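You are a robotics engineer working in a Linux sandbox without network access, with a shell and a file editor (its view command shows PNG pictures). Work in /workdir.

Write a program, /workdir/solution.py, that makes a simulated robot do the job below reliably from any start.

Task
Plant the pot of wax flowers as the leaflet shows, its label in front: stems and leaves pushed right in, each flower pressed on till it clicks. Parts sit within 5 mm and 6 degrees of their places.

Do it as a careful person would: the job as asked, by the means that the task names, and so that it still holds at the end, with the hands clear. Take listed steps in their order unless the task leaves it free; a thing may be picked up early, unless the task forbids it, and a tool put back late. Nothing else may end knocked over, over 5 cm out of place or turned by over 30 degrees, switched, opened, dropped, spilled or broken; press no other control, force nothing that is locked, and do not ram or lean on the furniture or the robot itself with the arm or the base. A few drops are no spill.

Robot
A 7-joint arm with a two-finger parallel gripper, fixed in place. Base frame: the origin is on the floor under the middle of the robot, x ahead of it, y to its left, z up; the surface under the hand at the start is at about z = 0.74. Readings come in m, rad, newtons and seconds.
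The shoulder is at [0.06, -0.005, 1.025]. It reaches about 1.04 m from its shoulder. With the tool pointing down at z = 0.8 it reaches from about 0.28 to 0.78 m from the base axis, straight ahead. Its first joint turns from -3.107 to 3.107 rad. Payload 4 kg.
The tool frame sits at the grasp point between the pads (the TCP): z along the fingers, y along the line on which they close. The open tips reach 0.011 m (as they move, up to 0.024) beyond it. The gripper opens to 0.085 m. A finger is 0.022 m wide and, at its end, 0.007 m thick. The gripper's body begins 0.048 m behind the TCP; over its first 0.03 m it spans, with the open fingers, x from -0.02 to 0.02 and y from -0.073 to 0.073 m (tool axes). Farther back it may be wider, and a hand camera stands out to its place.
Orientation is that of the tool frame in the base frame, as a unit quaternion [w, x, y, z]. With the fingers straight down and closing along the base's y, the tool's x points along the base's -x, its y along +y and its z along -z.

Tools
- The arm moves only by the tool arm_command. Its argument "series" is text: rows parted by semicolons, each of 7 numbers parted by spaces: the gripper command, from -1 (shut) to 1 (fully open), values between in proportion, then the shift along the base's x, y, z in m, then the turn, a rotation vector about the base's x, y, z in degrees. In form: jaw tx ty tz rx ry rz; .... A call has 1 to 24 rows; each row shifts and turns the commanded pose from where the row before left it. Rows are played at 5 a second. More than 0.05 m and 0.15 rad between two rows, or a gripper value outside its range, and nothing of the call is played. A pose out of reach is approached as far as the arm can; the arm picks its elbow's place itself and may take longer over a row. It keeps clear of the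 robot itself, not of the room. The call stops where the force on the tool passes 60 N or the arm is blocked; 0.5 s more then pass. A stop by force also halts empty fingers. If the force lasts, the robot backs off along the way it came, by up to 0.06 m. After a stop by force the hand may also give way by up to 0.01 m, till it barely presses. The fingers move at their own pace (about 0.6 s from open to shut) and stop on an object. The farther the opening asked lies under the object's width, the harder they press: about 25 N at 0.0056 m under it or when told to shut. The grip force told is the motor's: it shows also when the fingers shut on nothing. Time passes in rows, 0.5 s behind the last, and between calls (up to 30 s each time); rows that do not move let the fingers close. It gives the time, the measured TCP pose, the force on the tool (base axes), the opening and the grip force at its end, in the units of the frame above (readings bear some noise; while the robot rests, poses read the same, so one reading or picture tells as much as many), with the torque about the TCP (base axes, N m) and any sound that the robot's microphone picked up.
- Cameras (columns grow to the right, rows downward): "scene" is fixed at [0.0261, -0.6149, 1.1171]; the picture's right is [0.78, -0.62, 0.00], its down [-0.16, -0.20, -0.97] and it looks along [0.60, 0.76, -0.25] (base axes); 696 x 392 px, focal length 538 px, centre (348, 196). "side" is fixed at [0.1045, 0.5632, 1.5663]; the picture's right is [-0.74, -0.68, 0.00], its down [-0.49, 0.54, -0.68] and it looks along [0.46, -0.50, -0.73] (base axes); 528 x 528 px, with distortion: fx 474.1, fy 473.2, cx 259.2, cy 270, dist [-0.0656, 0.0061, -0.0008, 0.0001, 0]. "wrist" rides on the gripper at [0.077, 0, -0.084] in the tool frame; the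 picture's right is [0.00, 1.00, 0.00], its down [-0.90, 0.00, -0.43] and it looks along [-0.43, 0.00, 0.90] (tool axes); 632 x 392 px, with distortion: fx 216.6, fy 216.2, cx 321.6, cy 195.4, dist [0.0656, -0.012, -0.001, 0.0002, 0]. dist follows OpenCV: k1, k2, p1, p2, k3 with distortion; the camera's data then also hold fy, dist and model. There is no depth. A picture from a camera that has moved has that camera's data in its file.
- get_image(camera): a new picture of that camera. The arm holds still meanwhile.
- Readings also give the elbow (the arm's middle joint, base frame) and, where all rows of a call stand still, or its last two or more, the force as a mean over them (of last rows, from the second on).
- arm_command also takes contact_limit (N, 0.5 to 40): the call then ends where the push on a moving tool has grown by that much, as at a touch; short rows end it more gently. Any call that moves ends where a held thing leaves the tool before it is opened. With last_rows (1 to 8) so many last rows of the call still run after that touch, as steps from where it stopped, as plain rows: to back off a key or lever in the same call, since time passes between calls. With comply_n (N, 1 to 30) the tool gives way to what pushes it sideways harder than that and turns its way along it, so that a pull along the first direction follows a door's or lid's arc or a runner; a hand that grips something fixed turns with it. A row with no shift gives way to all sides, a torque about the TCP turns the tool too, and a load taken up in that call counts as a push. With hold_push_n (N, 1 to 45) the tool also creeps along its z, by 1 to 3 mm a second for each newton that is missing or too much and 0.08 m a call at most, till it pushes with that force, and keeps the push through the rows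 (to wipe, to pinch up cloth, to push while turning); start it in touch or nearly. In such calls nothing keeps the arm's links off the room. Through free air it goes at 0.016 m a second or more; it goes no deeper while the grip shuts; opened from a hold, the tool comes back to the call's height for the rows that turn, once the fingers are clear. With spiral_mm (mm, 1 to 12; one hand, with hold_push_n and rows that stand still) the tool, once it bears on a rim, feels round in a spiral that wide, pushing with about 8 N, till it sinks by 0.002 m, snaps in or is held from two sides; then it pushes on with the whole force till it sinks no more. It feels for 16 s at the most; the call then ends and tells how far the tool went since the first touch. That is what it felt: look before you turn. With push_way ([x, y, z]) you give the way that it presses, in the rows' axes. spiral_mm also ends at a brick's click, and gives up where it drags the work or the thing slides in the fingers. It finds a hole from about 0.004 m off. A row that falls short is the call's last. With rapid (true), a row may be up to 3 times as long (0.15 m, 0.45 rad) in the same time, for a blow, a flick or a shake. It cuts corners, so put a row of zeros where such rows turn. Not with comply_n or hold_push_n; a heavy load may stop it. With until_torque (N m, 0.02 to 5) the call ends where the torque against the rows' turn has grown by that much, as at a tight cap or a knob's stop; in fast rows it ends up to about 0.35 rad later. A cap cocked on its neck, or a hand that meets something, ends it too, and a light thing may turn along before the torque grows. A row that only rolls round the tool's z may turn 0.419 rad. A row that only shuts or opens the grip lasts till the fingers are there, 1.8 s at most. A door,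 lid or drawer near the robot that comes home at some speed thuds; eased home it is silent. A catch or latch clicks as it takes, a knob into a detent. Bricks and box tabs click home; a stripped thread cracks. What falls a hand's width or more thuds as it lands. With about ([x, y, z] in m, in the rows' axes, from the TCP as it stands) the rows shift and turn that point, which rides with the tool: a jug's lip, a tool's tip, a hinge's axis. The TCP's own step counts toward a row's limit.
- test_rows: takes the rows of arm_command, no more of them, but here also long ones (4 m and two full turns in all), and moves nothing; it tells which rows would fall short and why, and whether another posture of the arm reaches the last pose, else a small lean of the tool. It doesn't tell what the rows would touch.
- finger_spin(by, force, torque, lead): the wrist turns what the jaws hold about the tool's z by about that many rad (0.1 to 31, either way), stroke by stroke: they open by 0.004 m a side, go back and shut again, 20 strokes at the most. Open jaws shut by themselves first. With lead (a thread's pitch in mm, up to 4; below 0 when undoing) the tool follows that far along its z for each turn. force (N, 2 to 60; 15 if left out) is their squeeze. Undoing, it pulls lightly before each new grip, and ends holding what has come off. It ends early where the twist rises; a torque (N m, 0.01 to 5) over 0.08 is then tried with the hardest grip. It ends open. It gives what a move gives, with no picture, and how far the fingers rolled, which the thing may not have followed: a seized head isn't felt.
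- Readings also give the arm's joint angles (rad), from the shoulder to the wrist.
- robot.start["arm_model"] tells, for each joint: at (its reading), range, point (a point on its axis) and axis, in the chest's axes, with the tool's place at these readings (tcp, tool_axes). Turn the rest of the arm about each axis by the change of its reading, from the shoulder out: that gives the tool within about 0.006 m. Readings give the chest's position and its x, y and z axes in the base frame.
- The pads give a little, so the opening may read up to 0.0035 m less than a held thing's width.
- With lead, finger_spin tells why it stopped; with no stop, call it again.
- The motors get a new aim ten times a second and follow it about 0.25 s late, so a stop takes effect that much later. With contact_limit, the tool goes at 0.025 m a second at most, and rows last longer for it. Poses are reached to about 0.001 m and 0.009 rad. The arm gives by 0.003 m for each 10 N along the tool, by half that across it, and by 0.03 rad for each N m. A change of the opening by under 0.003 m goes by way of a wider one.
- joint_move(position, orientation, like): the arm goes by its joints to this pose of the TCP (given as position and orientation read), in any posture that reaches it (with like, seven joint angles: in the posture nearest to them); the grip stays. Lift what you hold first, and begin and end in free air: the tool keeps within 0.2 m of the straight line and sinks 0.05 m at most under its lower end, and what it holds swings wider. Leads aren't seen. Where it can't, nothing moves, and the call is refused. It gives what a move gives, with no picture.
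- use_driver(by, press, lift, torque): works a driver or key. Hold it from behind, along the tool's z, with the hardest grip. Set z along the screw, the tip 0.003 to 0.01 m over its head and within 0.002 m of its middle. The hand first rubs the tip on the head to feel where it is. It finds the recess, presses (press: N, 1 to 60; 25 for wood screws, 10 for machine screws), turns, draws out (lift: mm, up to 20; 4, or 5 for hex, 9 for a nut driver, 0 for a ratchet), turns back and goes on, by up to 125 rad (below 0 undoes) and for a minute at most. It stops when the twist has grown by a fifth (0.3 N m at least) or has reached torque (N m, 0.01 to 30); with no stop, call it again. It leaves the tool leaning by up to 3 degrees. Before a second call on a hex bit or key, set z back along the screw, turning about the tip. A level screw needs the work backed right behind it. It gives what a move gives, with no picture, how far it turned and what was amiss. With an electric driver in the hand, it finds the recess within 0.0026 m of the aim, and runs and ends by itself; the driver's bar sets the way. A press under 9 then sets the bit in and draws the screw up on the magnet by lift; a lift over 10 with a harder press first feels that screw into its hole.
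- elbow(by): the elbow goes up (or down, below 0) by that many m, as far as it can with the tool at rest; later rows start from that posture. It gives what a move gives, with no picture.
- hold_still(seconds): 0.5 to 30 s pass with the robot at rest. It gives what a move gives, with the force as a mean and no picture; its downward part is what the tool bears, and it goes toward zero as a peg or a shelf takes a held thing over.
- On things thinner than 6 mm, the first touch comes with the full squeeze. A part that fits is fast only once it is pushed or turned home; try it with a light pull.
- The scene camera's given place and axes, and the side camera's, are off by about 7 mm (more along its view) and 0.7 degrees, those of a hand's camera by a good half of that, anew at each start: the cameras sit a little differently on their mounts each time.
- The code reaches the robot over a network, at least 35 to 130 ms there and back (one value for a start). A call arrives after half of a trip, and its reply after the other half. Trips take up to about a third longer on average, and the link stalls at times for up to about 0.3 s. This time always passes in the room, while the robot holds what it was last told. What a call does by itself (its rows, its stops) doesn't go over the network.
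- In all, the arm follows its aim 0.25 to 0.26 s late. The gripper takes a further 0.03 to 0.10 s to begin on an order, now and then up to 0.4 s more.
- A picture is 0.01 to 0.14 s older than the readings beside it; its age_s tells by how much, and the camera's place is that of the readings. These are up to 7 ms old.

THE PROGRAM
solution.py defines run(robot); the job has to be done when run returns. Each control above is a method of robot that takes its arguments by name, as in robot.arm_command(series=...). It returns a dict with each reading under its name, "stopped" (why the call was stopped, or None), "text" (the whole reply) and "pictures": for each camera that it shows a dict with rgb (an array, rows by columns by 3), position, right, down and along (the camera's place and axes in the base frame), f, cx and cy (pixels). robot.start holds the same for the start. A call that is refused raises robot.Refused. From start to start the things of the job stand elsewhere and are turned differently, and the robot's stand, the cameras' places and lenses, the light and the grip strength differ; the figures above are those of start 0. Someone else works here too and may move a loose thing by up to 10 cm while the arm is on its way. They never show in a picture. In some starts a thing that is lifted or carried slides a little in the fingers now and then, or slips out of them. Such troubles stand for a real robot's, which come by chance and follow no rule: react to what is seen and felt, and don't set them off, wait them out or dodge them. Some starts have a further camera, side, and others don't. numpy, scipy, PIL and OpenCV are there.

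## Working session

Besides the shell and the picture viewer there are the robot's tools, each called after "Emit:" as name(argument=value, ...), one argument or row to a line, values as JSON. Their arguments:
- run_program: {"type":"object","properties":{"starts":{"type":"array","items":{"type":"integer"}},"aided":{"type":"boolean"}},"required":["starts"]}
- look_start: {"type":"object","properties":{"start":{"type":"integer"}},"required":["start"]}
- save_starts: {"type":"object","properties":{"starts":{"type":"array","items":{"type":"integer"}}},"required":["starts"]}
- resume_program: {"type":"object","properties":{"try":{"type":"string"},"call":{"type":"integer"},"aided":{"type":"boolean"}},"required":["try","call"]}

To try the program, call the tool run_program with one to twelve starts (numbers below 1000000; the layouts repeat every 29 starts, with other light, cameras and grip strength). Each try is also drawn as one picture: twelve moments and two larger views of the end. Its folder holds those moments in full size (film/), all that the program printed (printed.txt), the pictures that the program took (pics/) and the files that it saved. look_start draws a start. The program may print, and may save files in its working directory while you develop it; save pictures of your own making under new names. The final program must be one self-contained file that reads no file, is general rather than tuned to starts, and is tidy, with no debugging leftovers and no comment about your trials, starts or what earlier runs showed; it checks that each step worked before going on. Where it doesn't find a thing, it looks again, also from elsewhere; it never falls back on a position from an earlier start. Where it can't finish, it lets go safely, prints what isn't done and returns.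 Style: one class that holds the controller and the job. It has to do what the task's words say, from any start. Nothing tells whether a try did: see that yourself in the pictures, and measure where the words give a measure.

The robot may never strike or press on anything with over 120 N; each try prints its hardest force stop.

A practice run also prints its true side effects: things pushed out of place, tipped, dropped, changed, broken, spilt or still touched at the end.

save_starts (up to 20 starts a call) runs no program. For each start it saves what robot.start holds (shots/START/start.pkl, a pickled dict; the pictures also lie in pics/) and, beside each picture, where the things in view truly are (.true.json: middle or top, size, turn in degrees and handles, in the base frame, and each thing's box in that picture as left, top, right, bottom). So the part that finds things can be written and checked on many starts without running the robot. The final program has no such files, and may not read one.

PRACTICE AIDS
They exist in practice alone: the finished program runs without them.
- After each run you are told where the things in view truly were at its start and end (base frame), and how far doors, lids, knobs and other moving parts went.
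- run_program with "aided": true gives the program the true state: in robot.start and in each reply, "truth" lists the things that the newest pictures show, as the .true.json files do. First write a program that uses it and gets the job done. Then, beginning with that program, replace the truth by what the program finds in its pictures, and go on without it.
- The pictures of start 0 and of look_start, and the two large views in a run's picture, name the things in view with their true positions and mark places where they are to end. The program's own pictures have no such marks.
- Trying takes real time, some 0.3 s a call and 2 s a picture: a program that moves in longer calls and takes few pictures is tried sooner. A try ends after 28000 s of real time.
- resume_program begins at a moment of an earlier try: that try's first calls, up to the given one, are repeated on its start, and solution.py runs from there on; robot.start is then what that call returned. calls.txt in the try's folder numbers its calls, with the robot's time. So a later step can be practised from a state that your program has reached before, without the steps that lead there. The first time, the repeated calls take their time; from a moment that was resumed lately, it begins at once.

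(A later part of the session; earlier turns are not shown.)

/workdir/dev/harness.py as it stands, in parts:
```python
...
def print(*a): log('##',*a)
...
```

View /workdir/runs/061_start3125/film.png

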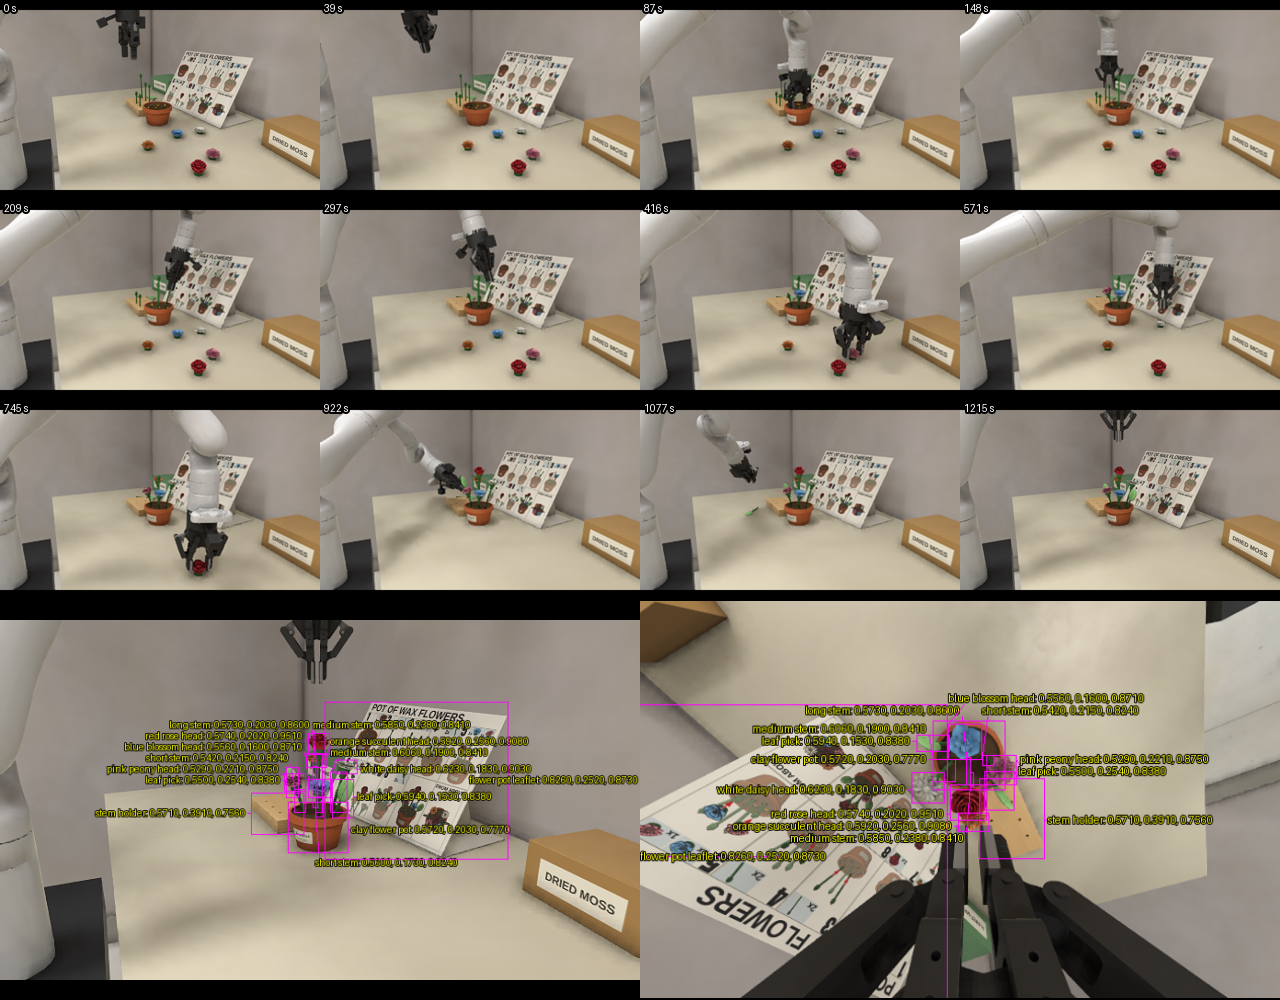

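View /workdir/runs/061_start3129/film.png

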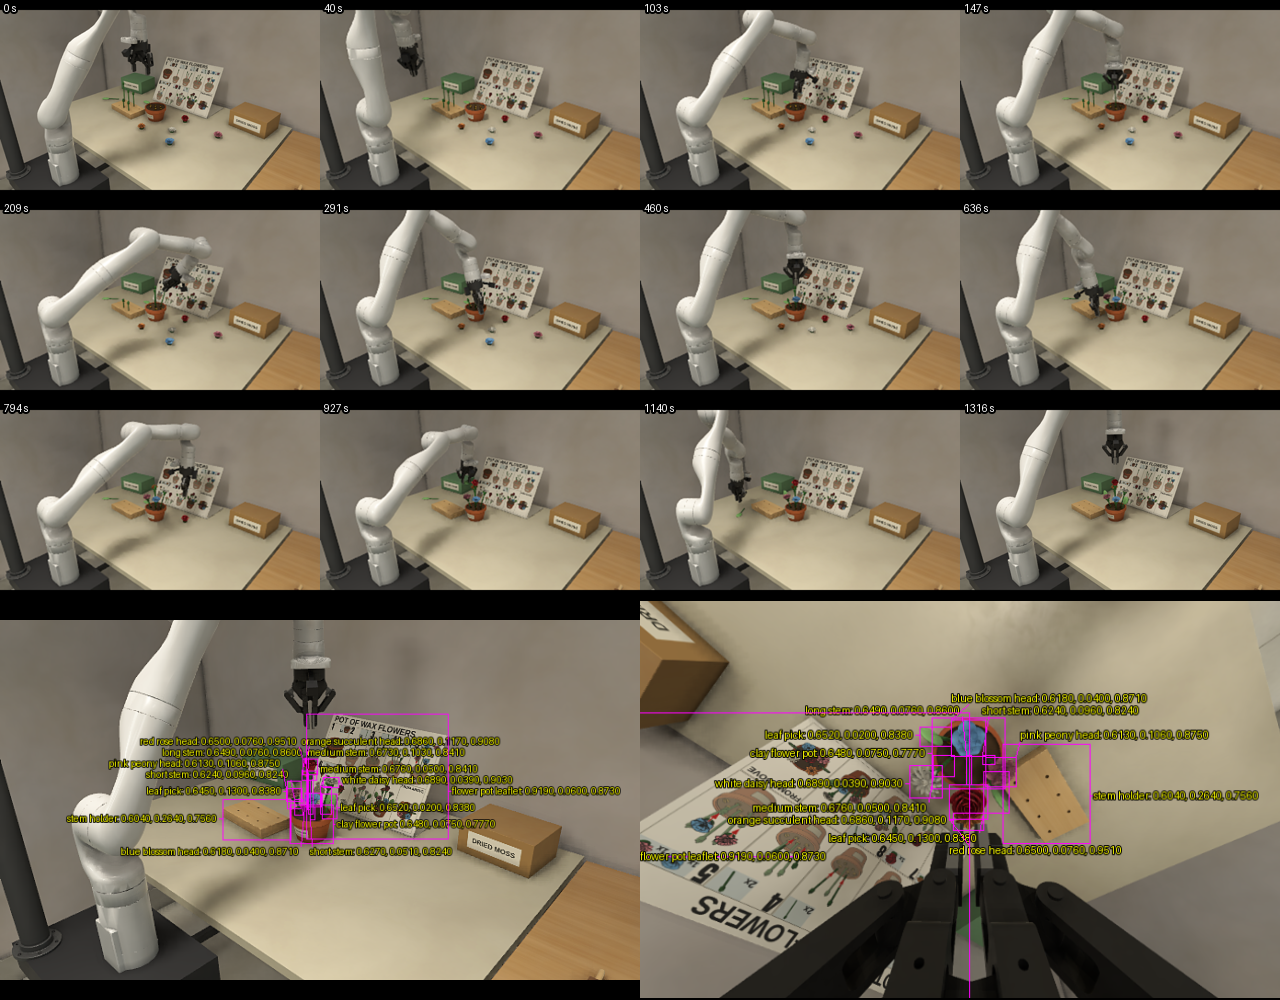

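```bash
cd /workdir && cmp solution.py dev/final_059.py && echo same; for d in runs/059_* runs/060_* runs/061_*; do echo "$d: $(tr '\n' '|' < $d/printed.txt)"; done; ls runs/061_start3125; ls dev | head -80; sed -n 1,40p solution.py
```

```text
same
runs/059_start3101: Setback: the leaf is not in the hand.|Setback: the leaf is not where it was.|The pot is planted.|
runs/059_start3102: The pot is planted.|
runs/059_start3103: Setback: the red head was not seen from close by.|The pot is planted.|
runs/059_start3104: The pot is planted.|
runs/059_start3105: The pot is planted.|
runs/059_start3106: The pot is planted.|
runs/059_start3107: The pot is planted.|
runs/059_start3108: The pot is planted.|
runs/059_start3109: The pot is planted.|
runs/059_start3110: The pot is planted.|
runs/059_start3111: Setback: the red head has slid in the fingers.|Setback: the red head is not in the hand.|Setback: the red head is not in the hand.|Setback: the red head is not in the hand.|The pot is planted.|
runs/059_start3112: The pot is planted.|
runs/060_start3113: Setback: the leaf is not where it was.|The pot is planted.|
runs/060_start3114: Setback: the blue head is not where it was.|Setback: the orange head is not in the hand.|The pot is planted.|
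runs/060_start3115: Setback: the medium stem is not in the hand.|Setback: the orange head has slid in the fingers.|The pot is planted.|
runs/060_start3116: The pot is planted.|
runs/060_start3117: The pot is planted.|
runs/060_start3118: The pot is planted.|
runs/060_start3119: The pot is planted.|
runs/060_start3120: Setback: the leaf is not where it was.|The pot is planted.|
runs/060_start3121: The pot is planted.|
runs/060_start3122: Setback: the blue head is not where it was.|The pot is planted.|
runs/060_start3123: Setback: the white head is not where it was.|The pot is planted.|
runs/060_start3124: Setback: the blue head is not where it was.|The pot is planted.|
runs/061_start3125: Setback: the white head is not where it was.|The pot is planted.|
runs/061_start3126: The pot is planted.|
runs/061_start3127: The pot is planted.|
runs/061_start3128: The pot is planted.|
runs/061_start3129: Setback: the pink head was not seen from close by.|Setback: the orange head has slid in the fingers.|The pot is planted.|
calls.txt
film
film.png
pics
printed.txt
solution.py
aid1.py
aid2.py
aid3.py
aid4.py
am0.py
at.py
ba0.py
base.py
cl0.py
close.py
clumsy.py
col0.py
data.py
e1.py
e10.py
e11.py
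e12.py
e13.py
e2.py
e20.py
e21.py
e22.py
e23.py
e24.py
e25.py
e3.py
e4.py
e5.py
e6.py
e7.py
e8.py
e9.py
final_037.py
final_045.py
final_059.py
harness.py
heads.py
kin.py
lf.sh
lint.py
mkstate.py
off.py
resume.py
resume2.py
rp.py
shape.py
show.py
sm.sh
sm2.sh
state_029_start16_96.pkl
state_041_start2018_142.pkl
state_041_start2020_208.pkl
state_046_start1028_134.pkl
state_046_start1037_134.pkl
state_046_start1037_33.pkl
state_046_start1037_42.pkl
t1.py
t2.py
t3.py
t4.py
t5.py
t6.py
t_ik.py
tp.py
"""Plants the pot of wax flowers as its leaflet shows, guided by the wrist camera.

Lengths are in metres and angles in radians. A part is described by its foot
(the end that goes into a socket or onto a stem) and its axis (foot to top).
A hold is the same pair, given in the tool frame.
"""
from contextlib import suppress
from functools import cache
from itertools import islice, product
from types import SimpleNamespace

import cv2
import numpy as np
from scipy.ndimage import binary_fill_holes, map_coordinates
from scipy.spatial import cKDTree
from scipy.spatial.distance import cdist
from scipy.spatial.transform import Rotation

DEG = np.pi / 180
UP = np.array([0.0, 0.0, 1.0])
ACROSS = np.array([0.0, 1.0, 0.0])
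SHIFTS, TURNS = np.eye(12)[:3], np.eye(12)[3:6]
MOUNT_ERRORS = np.eye(12)[6:] * np.repeat([[0.004], [0.007]], 3, axis=0)

# The leaflet's steps; left and right are as seen when facing the label.
STEPS = [
    ("long stem", "centre"),
    ("medium stem", "back left"), ("medium stem", "back right"),
    ("short stem", "front left"), ("short stem", "front right"),
    ("blue head", "front right"), ("pink head", "front left"),
    ("white head", "back right"), ("orange head", "back left"),
    ("red head", "centre"),
    ("leaf", "left"), ("leaf", "right"),
]
ROSE = STEPS[-3]

# Bearing from the pot's right, distance from its middle, outward tilt.
SOCKETS = {
    "centre": (0.0, 0.0, 0.0),
    "right": (0.0, 0.042, 25 * DEG),
```

```bash
cd /workdir && sed -n 37,75p solution.py && python - <<'E'
import numpy as np
R={
3125:((.572,.203,-66),dict(pink=(.529,.221,.875),blue=(.556,.160,.871),orange=(.592,.256,.908),white=(.623,.183,.903),red=(.574,.202,.951),leafL=(.550,.254,.838),leafR=(.594,.153,.838)),(113,-66)),
3126:((.649,.010,-90),dict(pink=(.616,.043,.875),blue=(.617,-.023,.872),orange=(.688,.050,.908),white=(.687,-.029,.903),red=(.648,.010,.951),leafL=(.649,.065,.838),leafR=(.648,-.045,.838)),(-91,90)),
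3127:((.357,-.567,-153),dict(pink=(.371,-.523,.875),blue=(.313,-.552,.871),orange=(.410,-.584,.908),white=(.340,-.619,.903),red=(.359,-.568,.951),leafL=(.406,-.542,.838),leafR=(.308,-.592,.838)),(-153,28)),
3128:((.611,-.036,-90),dict(pink=(.578,-.004,.875),blue=(.579,-.070,.871),orange=(.650,.004,.908),white=(.651,-.075,.903),red=(.611,-.037,.951),leafL=(.611,.019,.838),leafR=(.611,-.091,.838)),(91,89)),
3129:((.648,.075,-87),dict(pink=(.613,.106,.875),blue=(.618,.040,.871),orange=(.686,.117,.908),white=(.689,.039,.903),red=(.650,.076,.951),leafL=(.645,.130,.838),leafR=(.652,.020,.838)),(94,93))}
for s,((x,y,t),P,L) in R.items():
    a=np.radians(t); M=np.array([[np.cos(a),np.sin(a)],[-np.sin(a),np.cos(a)]])
    print(s,'label off the line to the base %.1f deg'%(t+90-np.degrees(np.arctan2(y,x))),
      {k:tuple(np.round(M@(np.array(v[:2])-(x,y))*1000).astype(int).tolist()) for k,v in P.items()},'leaf yaw',[(l-t+90)%180-90 for l in L])
E
grep -n -i "front" solution.py | head -30
```

```text
# Bearing from the pot's right, distance from its middle, outward tilt.
SOCKETS = {
    "centre": (0.0, 0.0, 0.0),
    "right": (0.0, 0.042, 25 * DEG),
    "back right": (45 * DEG, 0.028, 14 * DEG),
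    "back left": (135 * DEG, 0.028, 14 * DEG),
    "left": (180 * DEG, 0.042, 25 * DEG),
    "front left": (225 * DEG, 0.028, 14 * DEG),
    "front right": (315 * DEG, 0.028, 14 * DEG),
}
POT_HEIGHT, RIM_OUTER, RIM_INNER, RING = 0.0733, 0.060, 0.0537, 0.0064
SOIL_DEPTH, SOCKET_DEPTH, PEG, HOLDER_FLOOR = 0.0053, 0.0315, 0.006, 0.006
LEAFLET, HOLDER, BOX_HEIGHT = (0.42, 0.193, 0.265), (0.2, 0.105, 0.032), 0.09    # width, depth, height
WALL_BEHIND, WALL_LEFT = 0.21, 1.0                          # of the leaflet's front edge
ROD, COLLAR, PETALS, ROSE_RADIUS, BASE, BASE_HEIGHT = 0.003, 0.0065, 0.0225, 0.0209, 0.012, 0.009
# The petals of each head: distances from its foot, with their radius there.
PETAL_SHAPE = {"red head": ((0.009, 0.011), (0.026, 0.02), (0.035, 0.014)),
               "pink head": ((0.01, 0.0165), (0.017, 0.021), (0.02, 0.02), (0.028, 0.007)),
               "orange head": ((0.012, 0.017), (0.017, 0.0195), (0.022, 0.016), (0.03, 0.003)),
               "blue head": ((0.0095, 0.0145), (0.0205, 0.0215), (0.023, 0.005)),
               "white head": ((0.011, 0.013), (0.015, 0.023), (0.019, 0.018))}

# A stem's collar and peg, likewise, from its top.
COLLAR_SHAPE = ((-0.023, 0.0028), (-0.0156, 0.0063), (-0.0052, 0.0063))
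PEG_SHAPE = ((-0.006, 0.002), (0.0, 0.002))

# Length of each part, and how far from its foot it is gripped.
LENGTH = {"long stem": 0.156, "medium stem": 0.121, "short stem": 0.086, "leaf": 0.118,
          "red head": 0.039, "pink head": 0.030, "orange head": 0.030,
          "blue head": 0.024, "white head": 0.020}
GRIP_AT = {"long stem": 0.143, "medium stem": 0.108, "short stem": 0.073, "leaf": 0.058,
           "red head": 0.024, "pink head": 0.019, "orange head": 0.019,
           "blue head": 0.018, "white head": 0.017}

# By family: width where it is gripped, and the jaws' opening to take it and to let it go.
WIDTH = {"stem": 0.013, "head": 0.045, "leaf": 0.006}
TAKING = {"stem": 0.026, "head": 0.062, "leaf": 0.018}
LEAVING = {"stem": 0.022, "head": 0.054, "leaf": 0.014}
RESTING = {"stem": 0.005, "head": PETALS, "leaf": 0.005}    # height of its middle when it lies
3125 label off the line to the base 4.5 deg {'pink': (-34, -32), 'blue': (33, -32), 'orange': (-40, 40), 'white': (39, 38), 'red': (2, 1), 'leafL': (-56, 1), 'leafR': (55, 0)} leaf yaw [-1, 0]
3126 label off the line to the base -0.9 deg {'pink': (-33, -33), 'blue': (33, -32), 'orange': (-40, 39), 'white': (39, 38), 'red': (0, -1), 'leafL': (-55, 0), 'leafR': (55, -1)} leaf yaw [-1, 0]
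3127 label off the line to the base -5.2 deg {'pink': (-32, -33), 'blue': (32, -33), 'orange': (-40, 39), 'white': (39, 39), 'red': (-1, 2), 'leafL': (-55, 0), 'leafR': (55, 0)} leaf yaw [0, 1]
3128 label off the line to the base 3.4 deg {'pink': (-32, -33), 'blue': (34, -32), 'orange': (-40, 39), 'white': (39, 40), 'red': (1, 0), 'leafL': (-55, 0), 'leafR': (55, 0)} leaf yaw [1, -1]
3129 label off the line to the base -3.6 deg {'pink': (-33, -33), 'blue': (33, -32), 'orange': (-40, 40), 'white': (38, 39), 'red': (-1, 2), 'leafL': (-55, 0), 'leafR': (55, 1)} leaf yaw [1, 0]
29:    ("short stem", "front left"), ("short stem", "front right"),
30:    ("blue head", "front right"), ("pink head", "front left"),
44:    "front left": (225 * DEG, 0.028, 14 * DEG),
45:    "front right": (315 * DEG, 0.028, 14 * DEG),
50:WALL_BEHIND, WALL_LEFT = 0.21, 1.0                          # of the leaflet's front edge
916:        """Above 0 if the label is on the side that this yaw takes for the front, below if opposite."""
962:        score, bearing, front = self.rectangle(ramp(self.plan_of(views, "print", 0.008), 0.1, 0.5), 0.042, width,
965:        walls = [(-way, -way @ front - far) for way, far in ((level(bearing), WALL_BEHIND), (unit(side), WALL_LEFT))]
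967:        leaflet = sheet(front + 0.014 * level(bearing) - side / 2, [side, slope], (36, 28))
978:        self.nooks = front + 0.13 * level(bearing) + np.outer([0.28, -0.28], level(bearing + np.pi / 2))
981:        behind, aside = (cells - front) @ level(bearing), np.abs((cells - front) @ level(bearing + np.pi / 2))
1641:        """Tells whether a leaf is home and faces the front. If not, pinches its blade, turns it and pushes it in."""
1644:        front = level(self.pot_yaw - np.pi / 2)
1645:        normal = normal * np.sign(normal @ front)
1646:        error = np.arctan2(np.cross(normal, front) @ axis, normal @ front)
1657:                           for across, width in ((turn(axis * share * error) @ normal, opening), (front, 0.018)))
1859:            return ["the pot is not turned with its label in front", "nothing is planted"]
```

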